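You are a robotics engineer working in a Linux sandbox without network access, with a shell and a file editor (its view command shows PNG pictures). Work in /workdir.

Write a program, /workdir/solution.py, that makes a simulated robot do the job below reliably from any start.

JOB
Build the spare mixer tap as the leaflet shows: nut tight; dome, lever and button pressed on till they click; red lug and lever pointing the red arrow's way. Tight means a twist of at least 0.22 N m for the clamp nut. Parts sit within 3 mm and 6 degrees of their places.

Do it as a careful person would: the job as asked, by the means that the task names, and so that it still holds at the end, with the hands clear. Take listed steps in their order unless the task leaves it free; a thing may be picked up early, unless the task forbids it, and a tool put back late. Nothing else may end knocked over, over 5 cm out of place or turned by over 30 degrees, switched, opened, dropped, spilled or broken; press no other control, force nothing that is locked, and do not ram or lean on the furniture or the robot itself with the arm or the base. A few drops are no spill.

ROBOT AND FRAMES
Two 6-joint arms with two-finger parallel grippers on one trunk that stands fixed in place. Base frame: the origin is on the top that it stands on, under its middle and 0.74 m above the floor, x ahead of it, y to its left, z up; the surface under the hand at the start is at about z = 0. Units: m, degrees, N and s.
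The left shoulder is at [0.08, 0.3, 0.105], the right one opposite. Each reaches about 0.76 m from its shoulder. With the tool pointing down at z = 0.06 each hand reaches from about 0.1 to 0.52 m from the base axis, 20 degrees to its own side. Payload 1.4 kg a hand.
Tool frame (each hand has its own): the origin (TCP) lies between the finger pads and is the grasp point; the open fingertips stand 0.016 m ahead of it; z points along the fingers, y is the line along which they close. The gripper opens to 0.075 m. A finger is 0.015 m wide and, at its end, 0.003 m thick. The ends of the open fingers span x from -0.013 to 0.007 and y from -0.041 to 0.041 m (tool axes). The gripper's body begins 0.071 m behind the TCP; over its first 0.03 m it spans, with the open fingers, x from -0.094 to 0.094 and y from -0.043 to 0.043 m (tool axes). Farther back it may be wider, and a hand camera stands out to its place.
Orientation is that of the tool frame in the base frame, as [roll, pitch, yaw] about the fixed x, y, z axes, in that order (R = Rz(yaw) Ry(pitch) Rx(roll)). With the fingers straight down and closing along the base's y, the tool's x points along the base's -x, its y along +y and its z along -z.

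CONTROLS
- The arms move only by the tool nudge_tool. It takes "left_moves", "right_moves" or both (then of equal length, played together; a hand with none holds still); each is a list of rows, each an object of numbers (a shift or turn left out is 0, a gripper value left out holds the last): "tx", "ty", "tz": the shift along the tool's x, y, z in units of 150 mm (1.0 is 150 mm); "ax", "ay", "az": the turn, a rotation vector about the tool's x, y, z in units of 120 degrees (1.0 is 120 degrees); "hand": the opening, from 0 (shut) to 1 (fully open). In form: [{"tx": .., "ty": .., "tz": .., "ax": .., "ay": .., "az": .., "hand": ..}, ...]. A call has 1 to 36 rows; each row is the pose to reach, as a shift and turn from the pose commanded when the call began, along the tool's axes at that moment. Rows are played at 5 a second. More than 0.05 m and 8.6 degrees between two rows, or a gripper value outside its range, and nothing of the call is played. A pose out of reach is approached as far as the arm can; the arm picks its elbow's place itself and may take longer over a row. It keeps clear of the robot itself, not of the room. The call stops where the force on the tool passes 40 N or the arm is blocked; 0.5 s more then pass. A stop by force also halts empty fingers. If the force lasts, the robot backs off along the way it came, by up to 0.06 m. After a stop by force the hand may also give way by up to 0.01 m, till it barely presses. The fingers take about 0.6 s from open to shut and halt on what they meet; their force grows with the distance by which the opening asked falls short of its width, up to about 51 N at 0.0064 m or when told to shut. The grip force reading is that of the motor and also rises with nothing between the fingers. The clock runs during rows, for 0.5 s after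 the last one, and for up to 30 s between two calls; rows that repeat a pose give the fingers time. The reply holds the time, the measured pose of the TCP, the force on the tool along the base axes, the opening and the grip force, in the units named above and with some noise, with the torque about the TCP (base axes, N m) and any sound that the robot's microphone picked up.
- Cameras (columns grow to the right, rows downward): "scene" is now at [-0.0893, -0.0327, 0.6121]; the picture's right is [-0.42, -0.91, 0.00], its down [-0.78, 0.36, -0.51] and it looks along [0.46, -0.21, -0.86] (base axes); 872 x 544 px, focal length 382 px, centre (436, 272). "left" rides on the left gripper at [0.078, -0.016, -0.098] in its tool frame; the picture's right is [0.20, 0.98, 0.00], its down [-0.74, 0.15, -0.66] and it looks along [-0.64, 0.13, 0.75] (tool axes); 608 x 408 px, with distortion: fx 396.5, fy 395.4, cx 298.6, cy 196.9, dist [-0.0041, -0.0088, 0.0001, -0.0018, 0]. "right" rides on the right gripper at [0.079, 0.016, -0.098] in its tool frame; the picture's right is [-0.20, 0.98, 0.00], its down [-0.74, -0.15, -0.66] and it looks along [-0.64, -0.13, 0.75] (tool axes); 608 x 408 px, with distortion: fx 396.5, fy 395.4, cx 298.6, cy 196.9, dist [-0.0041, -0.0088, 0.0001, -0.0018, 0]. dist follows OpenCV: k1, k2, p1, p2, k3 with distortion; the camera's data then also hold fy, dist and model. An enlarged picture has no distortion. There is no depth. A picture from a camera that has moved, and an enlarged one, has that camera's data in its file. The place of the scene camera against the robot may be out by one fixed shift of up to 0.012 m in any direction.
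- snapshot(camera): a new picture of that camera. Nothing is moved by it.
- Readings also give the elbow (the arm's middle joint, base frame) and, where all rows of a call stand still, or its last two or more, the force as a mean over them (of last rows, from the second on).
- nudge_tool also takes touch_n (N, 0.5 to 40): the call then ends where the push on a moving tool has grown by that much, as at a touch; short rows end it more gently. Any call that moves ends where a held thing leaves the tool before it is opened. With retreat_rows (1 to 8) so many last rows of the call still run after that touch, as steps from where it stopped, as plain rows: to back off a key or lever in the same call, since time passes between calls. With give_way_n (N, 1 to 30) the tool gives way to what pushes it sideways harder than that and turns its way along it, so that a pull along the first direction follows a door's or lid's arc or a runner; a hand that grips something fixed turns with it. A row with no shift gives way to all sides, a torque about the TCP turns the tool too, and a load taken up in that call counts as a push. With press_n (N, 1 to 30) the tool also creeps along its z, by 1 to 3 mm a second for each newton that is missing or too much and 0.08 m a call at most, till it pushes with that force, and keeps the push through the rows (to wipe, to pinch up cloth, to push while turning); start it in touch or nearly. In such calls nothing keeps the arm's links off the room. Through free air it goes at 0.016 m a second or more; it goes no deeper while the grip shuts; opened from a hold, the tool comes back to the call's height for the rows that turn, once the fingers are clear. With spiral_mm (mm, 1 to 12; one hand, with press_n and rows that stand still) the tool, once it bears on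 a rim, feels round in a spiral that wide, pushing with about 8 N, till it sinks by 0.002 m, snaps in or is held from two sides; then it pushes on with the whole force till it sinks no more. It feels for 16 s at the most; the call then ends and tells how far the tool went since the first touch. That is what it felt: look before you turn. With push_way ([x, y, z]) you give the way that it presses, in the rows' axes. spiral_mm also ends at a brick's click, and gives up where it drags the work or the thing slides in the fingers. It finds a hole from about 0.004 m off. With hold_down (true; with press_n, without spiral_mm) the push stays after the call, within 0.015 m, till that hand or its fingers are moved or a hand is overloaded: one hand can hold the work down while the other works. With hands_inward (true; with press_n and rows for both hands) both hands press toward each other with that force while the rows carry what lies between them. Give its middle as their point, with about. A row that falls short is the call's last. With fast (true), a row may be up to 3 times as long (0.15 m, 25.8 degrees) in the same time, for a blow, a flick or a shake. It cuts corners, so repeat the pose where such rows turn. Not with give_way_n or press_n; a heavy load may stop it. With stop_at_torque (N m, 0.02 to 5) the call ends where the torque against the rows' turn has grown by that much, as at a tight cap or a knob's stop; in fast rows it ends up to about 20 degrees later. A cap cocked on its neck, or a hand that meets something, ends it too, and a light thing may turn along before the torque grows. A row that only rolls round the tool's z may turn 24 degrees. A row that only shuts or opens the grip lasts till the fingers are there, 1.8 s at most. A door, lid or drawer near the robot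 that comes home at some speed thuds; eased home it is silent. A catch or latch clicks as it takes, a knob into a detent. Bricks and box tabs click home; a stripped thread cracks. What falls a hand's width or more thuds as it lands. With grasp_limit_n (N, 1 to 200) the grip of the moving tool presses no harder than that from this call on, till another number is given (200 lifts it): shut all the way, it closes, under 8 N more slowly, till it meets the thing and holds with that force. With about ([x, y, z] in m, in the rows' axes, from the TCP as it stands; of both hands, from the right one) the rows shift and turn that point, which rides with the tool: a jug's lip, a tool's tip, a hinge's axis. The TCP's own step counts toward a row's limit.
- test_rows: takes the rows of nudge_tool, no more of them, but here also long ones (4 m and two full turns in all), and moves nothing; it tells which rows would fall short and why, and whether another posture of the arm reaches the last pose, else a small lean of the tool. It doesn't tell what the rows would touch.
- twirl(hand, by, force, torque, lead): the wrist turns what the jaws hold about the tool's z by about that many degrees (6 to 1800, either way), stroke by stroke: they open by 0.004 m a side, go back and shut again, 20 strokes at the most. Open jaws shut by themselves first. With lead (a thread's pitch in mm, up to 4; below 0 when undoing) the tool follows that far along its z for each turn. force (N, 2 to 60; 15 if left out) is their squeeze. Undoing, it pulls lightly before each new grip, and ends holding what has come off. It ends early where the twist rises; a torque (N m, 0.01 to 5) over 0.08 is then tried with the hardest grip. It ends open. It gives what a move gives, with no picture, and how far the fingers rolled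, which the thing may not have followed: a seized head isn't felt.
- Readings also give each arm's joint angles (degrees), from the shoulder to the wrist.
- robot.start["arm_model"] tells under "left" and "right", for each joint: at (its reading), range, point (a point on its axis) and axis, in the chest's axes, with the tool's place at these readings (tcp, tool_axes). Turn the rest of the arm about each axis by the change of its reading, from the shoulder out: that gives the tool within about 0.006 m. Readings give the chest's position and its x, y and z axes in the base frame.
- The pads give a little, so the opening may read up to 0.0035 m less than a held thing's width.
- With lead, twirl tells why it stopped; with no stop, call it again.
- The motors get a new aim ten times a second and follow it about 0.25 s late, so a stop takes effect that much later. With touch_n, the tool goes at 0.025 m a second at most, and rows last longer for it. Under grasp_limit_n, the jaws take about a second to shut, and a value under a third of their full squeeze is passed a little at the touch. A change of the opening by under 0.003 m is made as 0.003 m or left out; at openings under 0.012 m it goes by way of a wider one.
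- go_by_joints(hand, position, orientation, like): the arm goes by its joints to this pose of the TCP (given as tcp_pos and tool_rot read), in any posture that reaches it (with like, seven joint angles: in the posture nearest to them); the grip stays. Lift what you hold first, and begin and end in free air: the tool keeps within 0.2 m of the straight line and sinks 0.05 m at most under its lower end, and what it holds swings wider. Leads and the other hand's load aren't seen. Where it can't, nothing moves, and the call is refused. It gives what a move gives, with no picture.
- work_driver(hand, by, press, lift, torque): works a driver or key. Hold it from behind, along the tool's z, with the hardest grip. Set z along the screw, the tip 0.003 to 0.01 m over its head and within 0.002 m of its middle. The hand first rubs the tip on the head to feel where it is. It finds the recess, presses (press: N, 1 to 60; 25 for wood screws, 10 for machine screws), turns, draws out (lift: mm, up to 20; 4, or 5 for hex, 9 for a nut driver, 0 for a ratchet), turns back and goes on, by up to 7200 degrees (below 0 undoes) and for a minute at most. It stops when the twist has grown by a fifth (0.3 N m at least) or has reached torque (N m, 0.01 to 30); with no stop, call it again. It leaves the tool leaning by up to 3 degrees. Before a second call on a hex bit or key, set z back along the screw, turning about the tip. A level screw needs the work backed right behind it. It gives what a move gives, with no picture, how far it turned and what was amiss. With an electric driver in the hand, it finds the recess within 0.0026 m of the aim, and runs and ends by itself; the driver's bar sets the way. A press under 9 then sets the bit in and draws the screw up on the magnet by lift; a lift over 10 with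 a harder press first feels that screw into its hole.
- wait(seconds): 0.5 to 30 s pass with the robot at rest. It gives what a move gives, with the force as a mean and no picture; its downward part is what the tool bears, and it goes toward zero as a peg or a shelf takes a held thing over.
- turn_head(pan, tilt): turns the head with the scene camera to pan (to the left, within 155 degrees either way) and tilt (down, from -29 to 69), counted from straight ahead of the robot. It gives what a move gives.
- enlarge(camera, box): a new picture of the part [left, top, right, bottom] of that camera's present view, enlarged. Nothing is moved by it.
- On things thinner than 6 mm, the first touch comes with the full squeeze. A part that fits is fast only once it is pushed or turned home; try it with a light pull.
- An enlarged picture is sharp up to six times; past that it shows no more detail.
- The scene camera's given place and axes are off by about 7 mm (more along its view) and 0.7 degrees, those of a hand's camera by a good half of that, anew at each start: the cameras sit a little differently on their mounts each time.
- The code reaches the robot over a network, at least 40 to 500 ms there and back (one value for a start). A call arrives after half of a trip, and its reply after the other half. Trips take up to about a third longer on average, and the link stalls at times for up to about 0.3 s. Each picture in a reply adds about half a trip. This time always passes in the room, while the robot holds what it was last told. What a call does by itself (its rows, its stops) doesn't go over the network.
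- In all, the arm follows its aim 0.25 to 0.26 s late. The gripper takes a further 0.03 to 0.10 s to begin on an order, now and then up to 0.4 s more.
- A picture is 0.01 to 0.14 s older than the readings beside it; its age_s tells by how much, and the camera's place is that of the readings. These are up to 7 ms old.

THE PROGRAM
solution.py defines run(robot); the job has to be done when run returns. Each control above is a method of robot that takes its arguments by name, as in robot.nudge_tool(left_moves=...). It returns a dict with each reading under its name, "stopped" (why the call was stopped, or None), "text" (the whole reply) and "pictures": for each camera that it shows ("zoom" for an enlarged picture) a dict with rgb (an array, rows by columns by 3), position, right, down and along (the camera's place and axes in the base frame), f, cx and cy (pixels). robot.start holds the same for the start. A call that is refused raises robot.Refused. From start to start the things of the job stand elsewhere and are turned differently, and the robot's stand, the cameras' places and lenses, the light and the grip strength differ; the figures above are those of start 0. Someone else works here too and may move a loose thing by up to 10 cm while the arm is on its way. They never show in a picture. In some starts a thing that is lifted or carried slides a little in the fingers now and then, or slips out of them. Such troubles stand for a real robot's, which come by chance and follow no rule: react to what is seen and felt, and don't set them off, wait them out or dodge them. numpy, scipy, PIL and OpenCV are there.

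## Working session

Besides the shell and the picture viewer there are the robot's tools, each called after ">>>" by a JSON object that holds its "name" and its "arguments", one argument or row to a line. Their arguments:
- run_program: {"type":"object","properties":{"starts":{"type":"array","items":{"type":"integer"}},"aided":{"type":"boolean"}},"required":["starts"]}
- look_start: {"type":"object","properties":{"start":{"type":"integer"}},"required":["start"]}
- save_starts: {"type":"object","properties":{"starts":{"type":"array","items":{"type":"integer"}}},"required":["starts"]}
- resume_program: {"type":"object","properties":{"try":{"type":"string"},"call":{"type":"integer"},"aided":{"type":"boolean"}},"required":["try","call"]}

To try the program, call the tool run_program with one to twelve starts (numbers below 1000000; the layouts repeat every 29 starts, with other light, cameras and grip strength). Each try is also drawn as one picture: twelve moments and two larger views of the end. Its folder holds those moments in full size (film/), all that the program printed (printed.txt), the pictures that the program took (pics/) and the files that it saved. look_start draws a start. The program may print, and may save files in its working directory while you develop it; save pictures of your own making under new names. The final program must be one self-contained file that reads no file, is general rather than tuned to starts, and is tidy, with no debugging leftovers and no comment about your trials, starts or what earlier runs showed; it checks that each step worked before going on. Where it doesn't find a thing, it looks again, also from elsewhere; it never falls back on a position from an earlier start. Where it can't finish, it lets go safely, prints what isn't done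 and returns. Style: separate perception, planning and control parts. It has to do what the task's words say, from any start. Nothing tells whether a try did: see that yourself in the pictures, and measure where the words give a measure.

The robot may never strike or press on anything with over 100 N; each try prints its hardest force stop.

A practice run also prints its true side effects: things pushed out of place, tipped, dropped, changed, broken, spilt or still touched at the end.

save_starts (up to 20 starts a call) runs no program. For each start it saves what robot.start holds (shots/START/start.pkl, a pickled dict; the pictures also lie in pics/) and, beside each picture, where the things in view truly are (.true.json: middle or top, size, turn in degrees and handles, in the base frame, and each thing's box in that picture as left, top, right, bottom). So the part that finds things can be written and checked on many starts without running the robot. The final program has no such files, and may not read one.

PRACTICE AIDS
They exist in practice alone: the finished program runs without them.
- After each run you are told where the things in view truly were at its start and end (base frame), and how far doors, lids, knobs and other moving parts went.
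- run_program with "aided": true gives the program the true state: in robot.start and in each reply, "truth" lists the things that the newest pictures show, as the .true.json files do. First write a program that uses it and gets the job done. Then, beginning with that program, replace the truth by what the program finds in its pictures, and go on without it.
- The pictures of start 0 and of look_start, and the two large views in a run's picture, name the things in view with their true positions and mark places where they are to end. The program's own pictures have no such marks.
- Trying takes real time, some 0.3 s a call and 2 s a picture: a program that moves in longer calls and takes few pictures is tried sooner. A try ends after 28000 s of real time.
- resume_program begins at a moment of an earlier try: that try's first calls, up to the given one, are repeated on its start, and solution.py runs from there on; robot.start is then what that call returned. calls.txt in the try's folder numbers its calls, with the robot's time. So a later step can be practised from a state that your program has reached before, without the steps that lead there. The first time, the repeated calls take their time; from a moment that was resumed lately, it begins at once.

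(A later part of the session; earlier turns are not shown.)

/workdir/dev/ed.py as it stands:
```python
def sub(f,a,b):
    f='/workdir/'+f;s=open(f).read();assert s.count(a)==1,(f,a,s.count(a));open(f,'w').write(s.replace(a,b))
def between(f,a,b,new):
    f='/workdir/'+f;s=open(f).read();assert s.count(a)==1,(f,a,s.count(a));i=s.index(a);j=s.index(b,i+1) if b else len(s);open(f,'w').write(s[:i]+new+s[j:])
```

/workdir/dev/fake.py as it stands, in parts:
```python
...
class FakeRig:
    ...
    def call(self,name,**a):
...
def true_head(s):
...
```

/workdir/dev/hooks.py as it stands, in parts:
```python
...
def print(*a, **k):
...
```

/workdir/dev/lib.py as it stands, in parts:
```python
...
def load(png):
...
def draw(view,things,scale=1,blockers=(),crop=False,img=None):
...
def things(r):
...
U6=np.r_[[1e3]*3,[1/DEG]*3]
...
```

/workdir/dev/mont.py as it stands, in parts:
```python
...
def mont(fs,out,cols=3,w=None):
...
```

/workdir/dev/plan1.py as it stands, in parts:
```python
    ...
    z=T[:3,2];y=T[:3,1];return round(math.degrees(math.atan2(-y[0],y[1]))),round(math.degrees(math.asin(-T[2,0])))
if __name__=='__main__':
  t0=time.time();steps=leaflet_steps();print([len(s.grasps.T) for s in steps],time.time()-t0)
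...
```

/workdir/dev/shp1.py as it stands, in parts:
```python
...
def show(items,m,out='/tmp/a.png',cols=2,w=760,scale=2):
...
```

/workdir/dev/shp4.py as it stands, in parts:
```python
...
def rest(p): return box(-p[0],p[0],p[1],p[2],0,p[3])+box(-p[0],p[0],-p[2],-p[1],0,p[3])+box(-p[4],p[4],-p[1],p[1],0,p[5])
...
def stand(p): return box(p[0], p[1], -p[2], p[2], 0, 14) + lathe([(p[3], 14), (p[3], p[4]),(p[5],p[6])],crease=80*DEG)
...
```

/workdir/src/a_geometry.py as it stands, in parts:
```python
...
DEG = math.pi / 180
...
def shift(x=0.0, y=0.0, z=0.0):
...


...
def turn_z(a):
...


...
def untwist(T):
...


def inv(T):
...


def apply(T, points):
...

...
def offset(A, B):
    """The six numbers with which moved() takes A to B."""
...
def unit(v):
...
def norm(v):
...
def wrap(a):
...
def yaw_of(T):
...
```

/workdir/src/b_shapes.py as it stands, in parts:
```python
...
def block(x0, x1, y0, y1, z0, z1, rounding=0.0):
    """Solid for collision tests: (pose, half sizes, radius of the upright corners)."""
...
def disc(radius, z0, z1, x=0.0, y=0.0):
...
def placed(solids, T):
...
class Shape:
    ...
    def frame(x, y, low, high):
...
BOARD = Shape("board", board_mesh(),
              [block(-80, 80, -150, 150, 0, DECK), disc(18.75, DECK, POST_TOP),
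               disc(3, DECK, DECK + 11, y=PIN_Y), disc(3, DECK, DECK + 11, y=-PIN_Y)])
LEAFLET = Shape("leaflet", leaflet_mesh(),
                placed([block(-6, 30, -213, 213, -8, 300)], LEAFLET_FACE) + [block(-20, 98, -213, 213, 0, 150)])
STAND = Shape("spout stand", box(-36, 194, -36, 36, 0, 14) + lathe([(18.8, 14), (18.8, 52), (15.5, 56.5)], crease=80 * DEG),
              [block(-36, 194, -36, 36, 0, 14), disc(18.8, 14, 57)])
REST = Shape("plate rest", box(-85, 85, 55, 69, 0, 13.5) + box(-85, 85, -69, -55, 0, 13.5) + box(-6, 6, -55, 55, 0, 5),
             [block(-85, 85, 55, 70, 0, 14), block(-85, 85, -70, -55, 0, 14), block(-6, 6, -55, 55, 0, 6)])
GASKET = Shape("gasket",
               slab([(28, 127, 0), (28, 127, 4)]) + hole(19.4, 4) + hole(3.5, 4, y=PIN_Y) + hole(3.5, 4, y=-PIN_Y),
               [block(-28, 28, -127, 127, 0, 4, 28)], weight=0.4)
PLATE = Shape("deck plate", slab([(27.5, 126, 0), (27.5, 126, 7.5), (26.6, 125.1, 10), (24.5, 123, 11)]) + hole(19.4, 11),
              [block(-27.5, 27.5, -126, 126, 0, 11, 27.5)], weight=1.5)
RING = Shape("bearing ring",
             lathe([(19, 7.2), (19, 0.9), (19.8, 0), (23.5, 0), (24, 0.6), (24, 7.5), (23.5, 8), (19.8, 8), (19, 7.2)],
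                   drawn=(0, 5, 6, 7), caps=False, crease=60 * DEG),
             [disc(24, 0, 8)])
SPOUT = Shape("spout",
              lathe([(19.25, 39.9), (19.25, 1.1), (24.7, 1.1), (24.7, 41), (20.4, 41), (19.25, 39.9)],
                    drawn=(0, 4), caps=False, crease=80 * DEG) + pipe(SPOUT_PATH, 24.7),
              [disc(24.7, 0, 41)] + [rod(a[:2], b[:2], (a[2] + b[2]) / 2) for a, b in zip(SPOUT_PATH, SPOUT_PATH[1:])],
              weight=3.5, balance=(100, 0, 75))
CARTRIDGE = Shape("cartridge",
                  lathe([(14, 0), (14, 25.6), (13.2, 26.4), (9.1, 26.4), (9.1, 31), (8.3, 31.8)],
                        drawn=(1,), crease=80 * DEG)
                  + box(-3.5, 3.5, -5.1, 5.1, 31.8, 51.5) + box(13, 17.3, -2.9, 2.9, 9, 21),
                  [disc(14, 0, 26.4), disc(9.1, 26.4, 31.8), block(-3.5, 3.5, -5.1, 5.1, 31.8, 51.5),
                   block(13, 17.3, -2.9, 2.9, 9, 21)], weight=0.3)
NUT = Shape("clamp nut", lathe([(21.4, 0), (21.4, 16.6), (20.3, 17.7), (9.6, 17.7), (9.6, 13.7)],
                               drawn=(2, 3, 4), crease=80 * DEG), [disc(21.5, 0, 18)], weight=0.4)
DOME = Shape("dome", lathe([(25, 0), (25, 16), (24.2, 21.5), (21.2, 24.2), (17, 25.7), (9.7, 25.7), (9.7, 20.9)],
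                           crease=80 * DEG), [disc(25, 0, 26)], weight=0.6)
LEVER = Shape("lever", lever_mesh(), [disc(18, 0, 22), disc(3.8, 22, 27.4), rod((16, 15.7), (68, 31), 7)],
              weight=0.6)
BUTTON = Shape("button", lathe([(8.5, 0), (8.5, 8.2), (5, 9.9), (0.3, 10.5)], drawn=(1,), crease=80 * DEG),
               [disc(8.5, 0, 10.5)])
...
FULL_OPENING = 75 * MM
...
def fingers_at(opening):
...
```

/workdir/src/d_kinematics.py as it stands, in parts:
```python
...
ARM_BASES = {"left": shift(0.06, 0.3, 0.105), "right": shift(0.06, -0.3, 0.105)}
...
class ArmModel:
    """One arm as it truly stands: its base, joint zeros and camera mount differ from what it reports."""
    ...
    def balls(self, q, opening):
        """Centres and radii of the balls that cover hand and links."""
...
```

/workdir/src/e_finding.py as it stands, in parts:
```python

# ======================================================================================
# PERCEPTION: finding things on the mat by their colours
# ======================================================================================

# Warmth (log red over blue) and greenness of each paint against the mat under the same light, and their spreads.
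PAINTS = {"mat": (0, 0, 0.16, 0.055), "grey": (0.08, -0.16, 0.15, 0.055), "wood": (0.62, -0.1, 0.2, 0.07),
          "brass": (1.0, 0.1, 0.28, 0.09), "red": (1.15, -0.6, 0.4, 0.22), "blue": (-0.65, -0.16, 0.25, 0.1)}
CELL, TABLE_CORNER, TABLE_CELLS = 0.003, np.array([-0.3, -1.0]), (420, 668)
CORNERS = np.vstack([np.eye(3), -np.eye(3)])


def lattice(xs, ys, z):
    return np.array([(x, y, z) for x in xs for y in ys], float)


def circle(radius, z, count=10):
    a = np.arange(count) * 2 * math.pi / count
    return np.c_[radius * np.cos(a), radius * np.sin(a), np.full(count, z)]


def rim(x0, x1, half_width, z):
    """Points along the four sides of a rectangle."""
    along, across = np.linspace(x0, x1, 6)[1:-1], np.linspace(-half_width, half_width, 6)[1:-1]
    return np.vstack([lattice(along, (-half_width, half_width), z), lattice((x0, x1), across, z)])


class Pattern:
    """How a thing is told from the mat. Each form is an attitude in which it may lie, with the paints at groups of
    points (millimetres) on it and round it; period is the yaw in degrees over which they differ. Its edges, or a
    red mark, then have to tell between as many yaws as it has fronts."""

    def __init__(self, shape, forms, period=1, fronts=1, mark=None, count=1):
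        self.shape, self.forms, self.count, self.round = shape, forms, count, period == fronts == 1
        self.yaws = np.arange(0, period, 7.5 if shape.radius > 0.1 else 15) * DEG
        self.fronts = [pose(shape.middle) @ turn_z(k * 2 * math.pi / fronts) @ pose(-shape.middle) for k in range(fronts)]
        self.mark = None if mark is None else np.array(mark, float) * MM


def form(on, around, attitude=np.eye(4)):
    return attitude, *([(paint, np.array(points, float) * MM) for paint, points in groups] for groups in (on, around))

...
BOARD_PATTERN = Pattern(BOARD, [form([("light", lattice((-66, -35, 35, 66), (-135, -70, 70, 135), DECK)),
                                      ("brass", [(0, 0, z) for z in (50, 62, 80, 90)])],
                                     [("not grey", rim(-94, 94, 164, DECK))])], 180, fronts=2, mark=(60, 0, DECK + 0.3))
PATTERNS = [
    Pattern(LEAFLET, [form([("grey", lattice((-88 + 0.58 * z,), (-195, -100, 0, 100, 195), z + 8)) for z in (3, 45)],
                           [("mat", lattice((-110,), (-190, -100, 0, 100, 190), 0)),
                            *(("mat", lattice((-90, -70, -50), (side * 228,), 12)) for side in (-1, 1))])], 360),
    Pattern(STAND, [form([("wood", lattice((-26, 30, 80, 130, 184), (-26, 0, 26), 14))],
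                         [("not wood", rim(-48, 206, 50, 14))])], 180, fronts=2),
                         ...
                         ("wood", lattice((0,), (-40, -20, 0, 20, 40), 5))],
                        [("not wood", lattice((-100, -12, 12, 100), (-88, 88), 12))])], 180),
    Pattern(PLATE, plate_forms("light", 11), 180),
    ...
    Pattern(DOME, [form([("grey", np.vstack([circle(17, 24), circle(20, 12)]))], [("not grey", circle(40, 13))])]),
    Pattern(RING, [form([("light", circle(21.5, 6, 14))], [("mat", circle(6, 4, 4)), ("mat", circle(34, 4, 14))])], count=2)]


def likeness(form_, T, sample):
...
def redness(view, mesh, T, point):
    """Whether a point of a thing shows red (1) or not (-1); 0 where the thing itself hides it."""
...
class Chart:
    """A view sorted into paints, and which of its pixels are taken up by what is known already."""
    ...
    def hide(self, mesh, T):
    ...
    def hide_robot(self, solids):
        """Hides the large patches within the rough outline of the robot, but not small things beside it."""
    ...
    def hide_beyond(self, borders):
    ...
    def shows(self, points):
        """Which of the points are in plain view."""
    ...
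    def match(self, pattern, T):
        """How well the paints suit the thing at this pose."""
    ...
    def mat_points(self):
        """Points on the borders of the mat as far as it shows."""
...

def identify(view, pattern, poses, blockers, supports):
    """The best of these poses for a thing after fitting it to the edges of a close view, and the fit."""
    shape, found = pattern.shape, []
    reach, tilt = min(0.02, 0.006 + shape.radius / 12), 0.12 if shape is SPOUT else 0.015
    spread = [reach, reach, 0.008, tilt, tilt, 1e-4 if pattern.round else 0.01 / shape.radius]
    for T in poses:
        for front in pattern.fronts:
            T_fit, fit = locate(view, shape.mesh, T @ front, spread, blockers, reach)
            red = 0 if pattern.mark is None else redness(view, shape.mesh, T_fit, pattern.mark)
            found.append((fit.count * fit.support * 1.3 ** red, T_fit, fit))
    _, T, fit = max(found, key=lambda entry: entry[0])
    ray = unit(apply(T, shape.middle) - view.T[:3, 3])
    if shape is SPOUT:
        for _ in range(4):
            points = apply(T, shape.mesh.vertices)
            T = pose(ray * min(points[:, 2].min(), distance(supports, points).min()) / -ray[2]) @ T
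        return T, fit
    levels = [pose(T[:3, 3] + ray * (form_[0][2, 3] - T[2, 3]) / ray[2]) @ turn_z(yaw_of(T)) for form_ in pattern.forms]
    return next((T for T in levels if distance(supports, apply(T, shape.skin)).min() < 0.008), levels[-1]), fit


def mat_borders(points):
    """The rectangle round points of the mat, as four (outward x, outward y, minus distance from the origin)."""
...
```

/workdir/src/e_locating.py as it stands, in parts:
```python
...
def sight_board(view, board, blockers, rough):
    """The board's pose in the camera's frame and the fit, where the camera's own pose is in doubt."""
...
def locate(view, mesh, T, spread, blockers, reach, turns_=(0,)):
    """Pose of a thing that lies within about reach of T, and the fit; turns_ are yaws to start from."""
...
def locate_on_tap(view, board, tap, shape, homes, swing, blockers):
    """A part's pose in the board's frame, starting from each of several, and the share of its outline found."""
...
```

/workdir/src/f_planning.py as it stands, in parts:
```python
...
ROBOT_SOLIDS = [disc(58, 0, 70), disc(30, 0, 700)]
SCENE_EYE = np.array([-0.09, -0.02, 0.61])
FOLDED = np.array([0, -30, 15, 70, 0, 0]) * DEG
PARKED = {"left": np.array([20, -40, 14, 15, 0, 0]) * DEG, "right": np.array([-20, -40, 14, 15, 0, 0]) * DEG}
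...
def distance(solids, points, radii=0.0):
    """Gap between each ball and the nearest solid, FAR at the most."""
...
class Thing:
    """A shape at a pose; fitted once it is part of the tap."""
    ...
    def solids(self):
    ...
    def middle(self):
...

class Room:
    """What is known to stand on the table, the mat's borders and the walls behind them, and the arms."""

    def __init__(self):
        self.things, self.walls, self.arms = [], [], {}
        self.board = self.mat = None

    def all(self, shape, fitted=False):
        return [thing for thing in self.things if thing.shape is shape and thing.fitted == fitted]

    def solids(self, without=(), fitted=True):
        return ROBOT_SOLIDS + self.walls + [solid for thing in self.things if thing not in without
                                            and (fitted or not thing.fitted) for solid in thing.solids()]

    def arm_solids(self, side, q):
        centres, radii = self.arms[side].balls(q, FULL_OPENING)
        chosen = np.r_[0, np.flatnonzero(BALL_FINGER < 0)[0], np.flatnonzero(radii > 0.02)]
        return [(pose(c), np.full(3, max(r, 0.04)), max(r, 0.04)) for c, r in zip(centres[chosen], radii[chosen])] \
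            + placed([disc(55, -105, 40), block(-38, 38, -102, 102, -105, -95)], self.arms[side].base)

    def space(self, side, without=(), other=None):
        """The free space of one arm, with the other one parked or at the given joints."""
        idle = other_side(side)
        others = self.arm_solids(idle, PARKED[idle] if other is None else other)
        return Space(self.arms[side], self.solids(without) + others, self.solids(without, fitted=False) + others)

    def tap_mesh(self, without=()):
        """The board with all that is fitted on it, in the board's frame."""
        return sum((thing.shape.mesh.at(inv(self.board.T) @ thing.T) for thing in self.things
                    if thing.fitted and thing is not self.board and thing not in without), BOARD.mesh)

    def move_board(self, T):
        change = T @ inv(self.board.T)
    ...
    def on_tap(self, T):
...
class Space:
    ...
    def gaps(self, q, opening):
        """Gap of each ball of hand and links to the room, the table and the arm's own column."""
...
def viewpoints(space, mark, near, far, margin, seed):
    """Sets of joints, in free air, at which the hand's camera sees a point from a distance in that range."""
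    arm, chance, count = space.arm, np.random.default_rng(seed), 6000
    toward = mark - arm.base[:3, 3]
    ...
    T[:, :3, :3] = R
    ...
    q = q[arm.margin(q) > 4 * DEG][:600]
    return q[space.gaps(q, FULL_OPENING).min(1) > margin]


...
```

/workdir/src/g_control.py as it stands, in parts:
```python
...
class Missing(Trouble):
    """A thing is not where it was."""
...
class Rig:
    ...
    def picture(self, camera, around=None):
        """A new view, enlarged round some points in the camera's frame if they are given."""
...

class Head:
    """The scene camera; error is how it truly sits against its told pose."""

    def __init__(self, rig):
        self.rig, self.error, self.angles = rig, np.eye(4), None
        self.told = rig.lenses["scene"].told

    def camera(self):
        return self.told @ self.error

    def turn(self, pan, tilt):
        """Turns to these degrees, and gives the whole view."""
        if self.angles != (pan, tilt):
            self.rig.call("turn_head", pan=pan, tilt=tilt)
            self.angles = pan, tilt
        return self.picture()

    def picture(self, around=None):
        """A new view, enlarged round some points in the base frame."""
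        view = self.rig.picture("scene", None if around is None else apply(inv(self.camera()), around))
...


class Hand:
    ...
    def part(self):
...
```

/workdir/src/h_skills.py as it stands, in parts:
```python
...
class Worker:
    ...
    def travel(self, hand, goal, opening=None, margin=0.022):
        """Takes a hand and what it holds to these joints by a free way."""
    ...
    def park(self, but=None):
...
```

View /tmp/m.png

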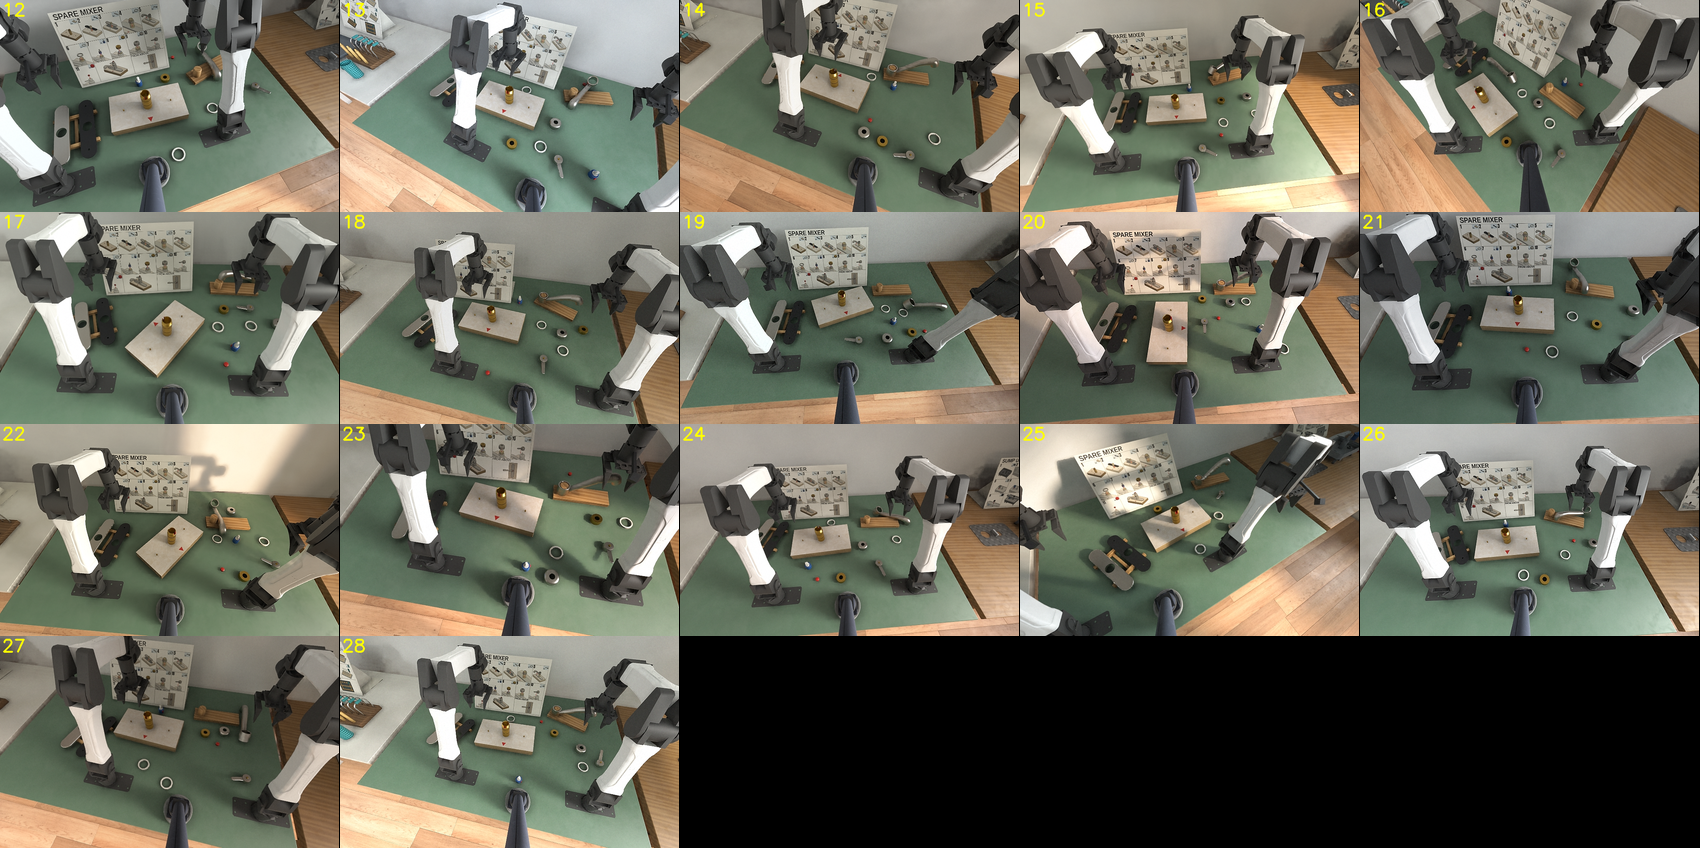

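```bash
cd /workdir/dev; cat > p.py <<'E'
from ed import *
f='src/e_finding.py'
sub(f,'''    red mark, then have to tell between as many yaws as it has fronts."""

    def __init__(self, shape, forms, period=1, fronts=1, mark=None, count=1):
        self.shape, self.forms, self.count, self.round = shape, forms, count, period == fronts == 1
        self.yaws = np.arange(0, period, 7.5 if shape.radius > 0.1 else 15) * DEG
''','''    red mark, then have to tell between as many yaws as it has fronts; least is the share of them that must show."""

    def __init__(self, shape, forms, period=1, fronts=1, mark=None, count=1, least=0.45):
        self.shape, self.forms, self.count, self.least = shape, forms, count, least
        self.round, pitch = period == fronts == 1, 7.5 if shape.radius > 0.1 else 15
        self.yaws = np.arange(0, period, pitch) * DEG
        self.turns = np.array([0, -0.4, 0.4] if period > 1 else [0]) * pitch * DEG
''')
sub(f,'''[("not wood", lattice((-100, -12, 12, 100), (-88, 88), 12))])], 180),''','''[("not wood", lattice((-100, -12, 12, 100), (-88, 88), 12))])], 180, least=0.27),''')
between(f,'def identify(','    ray = unit(apply(T, shape.middle)','''def best_front(view, pattern, poses, spread, blockers, reach):
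    """Fits a thing from each of these poses, turned to each of its fronts; gives the best pose and its fit."""
    found, mesh = [], pattern.shape.mesh
    for T in poses:
        for front in pattern.fronts:
            T_fit, fit = locate(view, mesh, T @ front, spread, blockers, reach, pattern.turns)
            red = 0 if pattern.mark is None else redness(view, mesh, T_fit, pattern.mark)
            found.append((fit.count * fit.support * 1.3 ** red, T_fit, fit))
    return max(found, key=lambda entry: entry[0])[1:]


def identify(view, pattern, poses, blockers, supports):
    """The best of these poses for a thing after fitting it to the edges of a close view, and the fit."""
    shape = pattern.shape
    reach, tilt = min(0.02, 0.006 + shape.radius / 12), 0.12 if shape is SPOUT else 0.015
    spread = [reach, reach, 0.008, tilt, tilt, 1e-4 if pattern.round else 0.01 / shape.radius]
    T, fit = best_front(view, pattern, poses, spread, blockers, reach)
''')
sub(f,'''("mat", circle(34, 4, 14))])], count=2)]
''','''("mat", circle(34, 4, 14))])], count=2)]
PATTERN_OF = {pattern.shape: pattern for pattern in PATTERNS}
''')
f='src/g_control.py'
between(f,'class Head:','    def picture(self, around=None):\n        """A new view, enlarged round some points in the base','''class Head:
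    """The scene camera; errors tell how it truly sits against its told pose, at each pan and tilt."""

    def __init__(self, rig):
        self.rig, self.errors, self.angles = rig, {}, None
        self.told = rig.lenses["scene"].told

    def camera(self):
        return self.told @ self.errors.get(self.angles, next(iter(self.errors.values()), np.eye(4)))

    def turn(self, pan, tilt):
        """Turns to these degrees, and gives the whole view."""
        if self.angles != (pan, tilt):
            self.rig.call("turn_head", pan=pan, tilt=tilt)
            self.angles = pan, tilt
        return self.picture()

''')
f='src/f_planning.py'
sub(f,'''class Room:
    """What is known to stand on the table, the mat's borders and the walls behind them, and the arms."""

    def __init__(self):
        self.things, self.walls, self.arms = [], [], {}
        self.board = self.mat = None
''','''class Room:
    """What is known to stand on the table, the mat's borders and what lies beyond them, and the arms."""

    def __init__(self):
        self.things, self.walls, self.arms = [], [], {}
        self.board = self.mat = None

    def set_mat(self, borders):
        """A wall stands along the mat's far side, and other people's things lie beyond its ends."""
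        self.mat, widths = borders, -borders[:, 2] - np.roll(borders[:, 2], 2)
        far = np.argmin(widths + 0.01 * borders[:, 2])
        self.walls = [solid for k, room, height in ((far, 0, 900), ((far + 1) % 4, 150, 180), (far - 1, 150, 180))
                      for solid in placed([block(room, room + 300, -1200, 1200, 0, height)],
                                          turn_z(math.atan2(borders[k, 1], borders[k, 0])) @ shift(x=-borders[k, 2]))]

    def mat_cells(self):
        """Points all over the mat that are within reach and not under a thing."""
        cells = lattice(np.arange(-0.1, 0.8, 0.025), np.arange(-0.9, 0.9, 0.025), 0.006)
        reach = np.min([np.linalg.norm(cells - arm.base[:3, 3], axis=1) for arm in self.arms.values()], axis=0)
        return cells[(cells[:, :2] @ self.mat[:, :2].T + self.mat[:, 2] < -0.02).all(1) & (reach < 0.66)
                     & (distance(self.solids() + self.arm_feet(), cells) > 0.008)]

    def arm_feet(self):
        return [solid for arm in self.arms.values() for solid in placed(ARM_FOOT, arm.base)]
''')
sub(f,'''            + placed([disc(55, -105, 40), block(-38, 38, -102, 102, -105, -95)], self.arms[side].base)
''','''            + placed(ARM_FOOT, self.arms[side].base)
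''')
sub(f,'''SCENE_EYE =''','''ARM_FOOT = [disc(55, -105, 40), block(-38, 38, -102, 102, -105, -95)]
SCENE_EYE =''')
sub(f,'''    return q[space.gaps(q, FULL_OPENING).min(1) > margin]
''','''    centres, radii = arm.balls(q, FULL_OPENING)
    return q[(space.gaps(q, FULL_OPENING).min(1) > margin) & ((centres[..., 2] - radii).min(1) > 0.075)]


def next_search_view(space, cells, weights, seed):
    """Joints from which the hand's camera sees most of these weighted points, and the sum of those weights."""
    arm, chance = space.arm, np.random.default_rng(seed)
    odds = weights / (0.1 + np.linalg.norm(cells - arm.base[:3, 3], axis=1)) ** 3
    q = np.vstack([viewpoints(space, cells[k], 0.2, 0.42, 0.02, seed + k)[:25]
                   for k in chance.choice(len(cells), 8, p=odds / odds.sum())])
    best = 0.0, None
    for joints, camera in zip(q, arm.tool(q) @ arm.mount):
        seen = apply(inv(camera), cells)
        x, y = seen[:, :2].T / np.maximum(seen[:, 2], 1e-3)
        shown = np.flatnonzero((np.abs(x) < 0.6) & (y > -0.4) & (y < 0.08) & (np.linalg.norm(seen, axis=1) < 0.55))
        rays = cells[shown] + (0, 0, 0.004) + np.linspace(0, 0.75, 12)[:, None, None] * (camera[:3, 3] - cells[shown])
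        gain = weights[shown][distance(space.solids + space.column, rays).min(0) > 0.003].sum() if len(shown) else 0.0
        best = max(best, (gain, joints), key=lambda entry: entry[0])
    return best
''')
open('/workdir/src/i_survey.py','w').write('''

# ======================================================================================
# PERCEPTION: keeping the room up to date
# ======================================================================================

AHEAD = (-10, 57)
LOOKS = (AHEAD, (-48, 55), (30, 55))
FIXTURES = (LEAFLET, STAND, REST)


class Surveyor:
    """Finds the things on the mat and measures those on the tap, while the arms are parked."""

    def __init__(self, worker):
        self.worker, self.room, self.head = worker, worker.room, worker.head
        self.mat_points, self.unseen, self.last_seen = np.zeros((0, 2)), None, []

    def face_board(self):
        if self.head.angles != AHEAD:
            self.head.turn(*AHEAD)

    def lacking(self):
        """The patterns of the things whose places are not known."""
        return [pattern for pattern in PATTERNS if sum(t.shape is pattern.shape for t in self.room.things) < pattern.count]

    def lacks_parts(self):
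        return any(pattern.shape not in FIXTURES for pattern in self.lacking())

    def lying(self):
        """The things that are neither fitted nor held."""
        return [thing for thing in self.room.things
                if not thing.fitted and all(thing is not hand.load for hand in self.worker.hands.values())]

    def forget(self, thing):
        self.room.things.remove(thing)
        self.last_seen.append(thing.middle())

    def chart(self, view):
        """Sorts a view into paints, leaving out the robot and what lies beyond the mat."""
        chart, hands = Chart(view), self.worker.hands.values()
        if self.room.board is None or self.head.angles not in self.head.errors:
            self.mat_points = np.vstack([self.mat_points, chart.mat_points()])
            if len(self.mat_points) < 8:
                raise Missing("the mat does not show")
            self.room.set_mat(mat_borders(self.mat_points))
        chart.hide_robot(ROBOT_SOLIDS + [solid for hand in hands for solid in self.room.arm_solids(hand.side, hand.q())])
        chart.hide_beyond(self.room.mat)
        for hand in hands:
            chart.hide(fingers_at(hand.opening()), hand.tool())
            if hand.load is not None:
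                chart.hide(hand.load.shape.mesh, hand.part())
        return chart

    def examine(self, eye, pattern, poses):
        """Looks closely at a place where a thing may lie; gives its pose if it does."""
        shape, room = pattern.shape, self.room
        view = eye.picture(np.vstack([apply(T, shape.skin) + 0.015 * way for T in poses for way in CORNERS]))
        back = inv(view.T)
        supports = [stand.solids()[0] for stand in room.all(STAND)] if shape is SPOUT else \\
            [solid for rest in room.all(REST) for solid in rest.solids()]
        others = [thing for thing in room.things if thing is not room.board or shape is not BOARD]
        T, fit = identify(view, pattern, poses, [(thing.shape.mesh, back @ thing.T) for thing in others], supports)
        return T if fit.support > pattern.least and fit.count > 40 else None

    def search(self, eye, chart, pattern):
        """Yields the poses of such things that a chart shows."""
        for (poses, _), _ in zip(chart.search(pattern), range(3 + pattern.count)):
            T = self.examine(eye, pattern, poses)
            if T is not None:
                yield T

    def find_board(self):
        """Finds the board, or checks that it stands where it stood. The first sight of it levels the base frame."""
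        room = self.room
        for angles in LOOKS:
            view = self.head.turn(*angles)
            T = room.board and self.examine(self.head, BOARD_PATTERN, [room.board.T])
            if T is None:
                T = next(self.search(self.head, self.chart(view), BOARD_PATTERN), None)
            if T is None:
                continue
            if room.board is None:
                room.board = Thing(BOARD, T, fitted=True)
                room.things.append(room.board)
            elif norm(offset(room.board.T, T) * (1, 1, 1, 0, 0, 0.1)) > 0.002:
                room.move_board(T)
            return
        raise Missing("the board was not found")

    def look(self, angles):
        """The whole view at this pan and tilt, where the camera's error is measured on the board once."""
        view = self.head.turn(*angles)
        if angles not in self.head.errors:
            self.chart(view)
            close = self.head.picture(apply(self.room.board.T, BOARD.skin))
            seen, fit = sight_board(close, self.room.board, [], False)
            error = inv(close.told) @ (self.room.board.T @ inv(seen) if fit.support > 0.5 else close.T)
            self.head.errors[angles] = error
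            view.T = self.head.camera()
        return view

    def take_in(self, eye, view, doubted=None):
        """Forgets what is no longer where a view should show it, and adds what it shows of the lacking things."""
        chart = self.chart(view)
        for thing in self.lying():
            if not self.room.on_tap(thing.T) and thing.shape is not REST and chart.shows(apply(thing.T, thing.shape.skin)).mean() > 0.7 \\
                    and (thing.shape is doubted or chart.match(PATTERN_OF[thing.shape], thing.T) < 0.6):
                self.forget(thing)
        for thing in self.room.things:
            if thing.shape not in (STAND, REST):
                chart.hide(thing.shape.mesh, thing.T)
        for pattern in self.lacking():
            for T in self.search(eye, chart, pattern):
                self.room.things.append(Thing(pattern.shape, T))
                if pattern.shape not in (STAND, REST):
                    chart.hide(pattern.shape.mesh, T)
                if pattern not in self.lacking():
                    break
        around = np.array([(0, 0, 0), (1, 0, 0), (-1, 0, 0), (0, 1, 0), (0, -1, 0)]) * 0.012
        self.unseen = self.unseen[~np.all([chart.shows(self.unseen + way) for way in around], axis=0)]

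    def survey(self, doubted=None):
        """Brings the room up to date with the scene camera; things of the doubted shape are found anew."""
        self.find_board()
        self.unseen = self.room.mat_cells()
        for angles in LOOKS:
            self.take_in(self.head, self.look(angles), doubted if angles == AHEAD else None)
            if not self.lacking():
                break
        self.face_board()

    def search_by_hand(self):
        """Looks with the hands' cameras where the scene camera cannot, first near the last known places."""
        for seed in range(14):
            cells = self.unseen[distance(self.room.solids(), self.unseen) > 0.008]
            if not self.lacks_parts() or not len(cells):
                break
            weights = 1 + sum(20 * (np.linalg.norm(cells - place, axis=1) < 0.13) for place in self.last_seen[-2:]) \\
                + np.zeros(len(cells))
            gain, q, hand = max(((*next_search_view(self.room.space(hand.side), cells, weights, seed), hand)
                                 for hand in self.worker.hands.values() if hand.load is None), key=lambda plan: plan[0])
            if gain == 0:
                break
            self.worker.park(but=hand)
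            self.worker.travel(hand, q, FULL_OPENING)
            self.take_in(hand, hand.picture())
        self.worker.park()

    def inspect(self, thing, step):
        """Measures a part on the tap and puts its pose right; tells whether it is there at all."""
        board, shape = self.room.board.T, step.shape
        self.face_board()
        yaw = yaw_of(inv(board) @ thing.T)
        yaw = step.yaws[np.abs(wrap(step.yaws - yaw)).argmin()] if step.keyed else yaw
        rises = np.arange(-0.004 * (shape is NUT), min(step.entry - step.home, 0.03) + 0.002, 0.004)
        homes = [shift(z=step.home + rise) @ turn_z(yaw) for rise in rises]
        if shape is SPOUT:
            homes += [homes[0] @ turn_z(aside * DEG) for aside in (-12, -9, -6, -3, 3, 6, 9, 12)]
        view = self.head.picture(np.vstack([apply(board @ T, shape.skin) + 0.012 * way
                                            for T in homes for way in CORNERS]))
        swing = {SPOUT: 0.15, CARTRIDGE: 0.06, LEVER: 0.06, GASKET: 0.02, PLATE: 0.02}.get(shape, 1e-4)
        T, fit = locate_on_tap(view, board, self.room.tap_mesh([thing]), shape, homes, swing, [])
        if fit.support > 0.4:
            thing.T = board @ T
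        return fit.support > 0.4
''')
E
python p.py
cat > det2.py <<'E'
from fake import *
class FakeHand:
    def __init__(s,side):s.side=side;s.load=None;s.arm=ArmModel(side,np.eye(4))
    def q(s):return PARKED[s.side]
    def tool(s):return s.arm.tool(s.q())
    def opening(s):return .075
class W:pass
def report(room,truth):
    G=[t for t in truth if t.shape is BOARD][0].T@inv(room.board.T);out=[]
    for th in room.things:
        c=[t for t in truth if t.shape is th.shape]
        if not c:out.append('?'+th.shape.name);continue
        m=apply(G,th.middle());tr=min(c,key=lambda t:norm(t.middle()-m));d=(m-tr.middle())*1e3;dy=wrap(yaw_of(G@th.T)-yaw_of(tr.T))/DEG
        if th.shape in(RING,NUT,DOME,BUTTON):dy=0
        if th.shape in(PLATE,GASKET,REST):dy=(dy+90)%180-90
        if norm(d)>4 or abs(dy)>3:out.append('%s %s %.0f'%(th.shape.name,d.round(0),dy))
    return 'G %s '%(untwist(G)*U6)[[0,1,5]].round(1)+'; '.join(out)
if __name__=='__main__':
  _id=identify
  for s in map(int,sys.argv[1:]):
    w=W();w.rig=rig=FakeRig(s);w.head=Head(rig);w.room=Room();w.hands={k:FakeHand(k) for k in ARM_BASES};w.room.arms={k:h.arm for k,h in w.hands.items()}
    S=Surveyor(w);t0=time.time();sup=[]
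    import lib
    def idn(v,p,*a):
        T,f=_id(v,p,*a);sup.append('%s%d'%(p.shape.name.split()[-1][:3],f.support*100));return T,f
    lib.identify=idn
    S.survey();print(s,'%.0fs'%(time.time()-t0),' '.join(sup),'| lack',[p.shape.name for p in S.lacking()],len(S.unseen),report(w.room,rig.truth));sup.clear()
    S.survey(RING);print('    again',' '.join(sup),'| lack',[p.shape.name for p in S.lacking()])
E
python det2.py 0 1 2 3 4 5 & python det2.py 6 7 8 9 10 11 > /tmp/o2; wait; cat /tmp/o2
```

```text
0 18s boa93 lea75 sta75 res45 pla95 gas91 spo77 nut92 car87 but96 lev81 dom87 rin77 | lack ['bearing ring'] 524 G [-4.9 -7.6 -0.5] 
    again boa93 rin77 | lack ['bearing ring']
1 17s boa92 lea77 sta75 res38 pla90 gas90 spo82 nut73 car81 but92 lev76 dom69 rin85 rin85 | lack [] 588 G [ 2.   2.2 -0.7] 
    again boa92 rin85 rin85 | lack []
2 14s boa93 lea77 sta83 res47 pla83 gas89 spo88 nut80 car88 but97 lev80 dom82 rin88 rin86 | lack [] 574 G [-14.    8.8  -0.5] 
    again boa94 rin88 rin86 | lack []
3 18s boa92 lea73 sta88 res39 pla90 gas86 spo84 nut88 car88 but95 lev87 dom82 rin85 rin86 | lack [] 635 G [-5.  -3.9 -0.4] 
    again boa92 rin85 rin86 | lack []
4 19s boa84 lea74 sta89 res38 pla89 gas82 spo75 nut83 car84 but98 lev86 dom84 rin71 rin76 | lack [] 578 G [-15.9  -3.5   0.5] spout [ 1. -2.  1.] -98
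    again boa86 rin71 rin76 | lack []
5 14s boa92 lea74 sta76 res39 pla90 gas82 spo88 nut93 car89 but95 lev66 dom83 rin82 rin84 | lack [] 662 G [-4.1 -5.9  0.1] 
    again boa93 rin82 rin84 | lack []
6 21s boa90 lea72 sta63 res39 pla95 gas76 spo76 nut89 car83 but94 lev82 dom73 rin79 rin63 | lack [] 502 G [-14.5   4.   -0.3] 
    again boa89 rin79 rin63 | lack []
7 15s boa93 lea77 sta72 res36 pla87 gas82 spo86 nut87 car78 but96 lev80 dom80 rin84 rin79 | lack [] 638 G [ -3.9 -14.9   0.8] spout [ 3.  4. -1.] 2; cartridge [6. 1. 0.] 179
    again boa94 rin84 rin79 | lack []
8 17s boa93 lea78 sta77 res46 pla87 gas69 spo81 nut82 car83 but97 lev81 dom79 rin78 rin79 | lack [] 644 G [-4.6  4.8  0.5] spout stand [4. 0. 0.] 1; spout [ 5. -1. -2.] -0
    again boa93 rin78 rin79 | lack []
9 14s boa94 lea82 sta73 res46 pla93 gas67 spo21 spo84 nut91 car79 but94 lev82 dom78 rin80 rin79 | lack [] 522 G [-12.1  -3.    0.4] spout [ 1. -3. -3.] -1
    again boa93 rin80 rin79 | lack []
10 15s boa93 lea76 sta80 res46 pla90 gas66 spo89 nut75 car81 but96 lev82 dom82 rin74 rin73 | lack [] 561 G [  0.7 -10.2   0.2] 
    again boa94 rin74 rin73 | lack []
11 17s boa92 lea77 sta79 res42 pla95 gas82 spo80 nut88 car77 but94 lev83 dom81 rin80 rin82 | lack [] 506 G [-5.3 -4.7  0.6] spout stand [4. 1. 0.] 1; spout [ 4.  1. -2.] -1
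    again boa92 rin80 rin82 | lack []
```

```bash
cd /workdir/dev; cat > t.py <<'E'
from fake import *
ims=[]
for s in (7,3,5,10):
    rig,h=true_head(s);t=[t for t in rig.truth if t.shape is CARTRIDGE][0];pat=PATTERN_OF[CARTRIDGE]
    z=h.picture(np.vstack([apply(t.T,CARTRIDGE.skin)+w*.015 for w in CORNERS]));o=[]
    for front in pat.fronts:
        T,f=locate(z,CARTRIDGE.mesh,t.T@front,[.008,.008,.008,.015,.015,.01/CARTRIDGE.radius],[],.008)
        o.append('%d:%d/%.2f/%d'%(wrap(yaw_of(T)-yaw_of(t.T))/DEG,f.count,f.support,redness(z,CARTRIDGE.mesh,T,pat.mark)))
    print(s,' '.join(o));ims.append(draw(z,[(CARTRIDGE.mesh,inv(z.T)@t.T)],2,crop=True))
mont(ims,'/tmp/m.png',4,300)
E
python t.py
```

```text
7 0:288/0.86/-1 26:216/0.65/0 66:207/0.66/0 108:212/0.70/0 110:205/0.68/0 148:201/0.63/0 178:266/0.80/0 -148:205/0.61/-1 -112:212/0.63/-1 -81:210/0.61/-1 -63:213/0.62/-1 -34:198/0.61/-1
3 0:289/0.89/0 0:289/0.89/0 68:219/0.67/-1 83:222/0.67/-1 125:235/0.69/-1 150:216/0.65/-1 179:267/0.81/-1 -179:263/0.79/-1 -111:225/0.70/0 -111:227/0.71/0 -67:241/0.79/0 0:289/0.89/0
5 0:303/0.89/1 29:239/0.70/-1 58:228/0.69/-1 70:219/0.67/-1 112:221/0.67/0 150:226/0.72/0 178:280/0.92/0 -152:232/0.76/0 -120:226/0.72/0 -93:215/0.65/0 -67:222/0.66/-1 -19:233/0.69/-1
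10 -1:280/0.81/1 21:201/0.59/-1 62:205/0.60/-1 95:213/0.63/0 112:212/0.64/0 178:261/0.79/0 178:259/0.78/0 -150:206/0.63/0 -115:214/0.63/0 -87:205/0.60/-1 -67:212/0.62/-1 -20:216/0.63/-1
```

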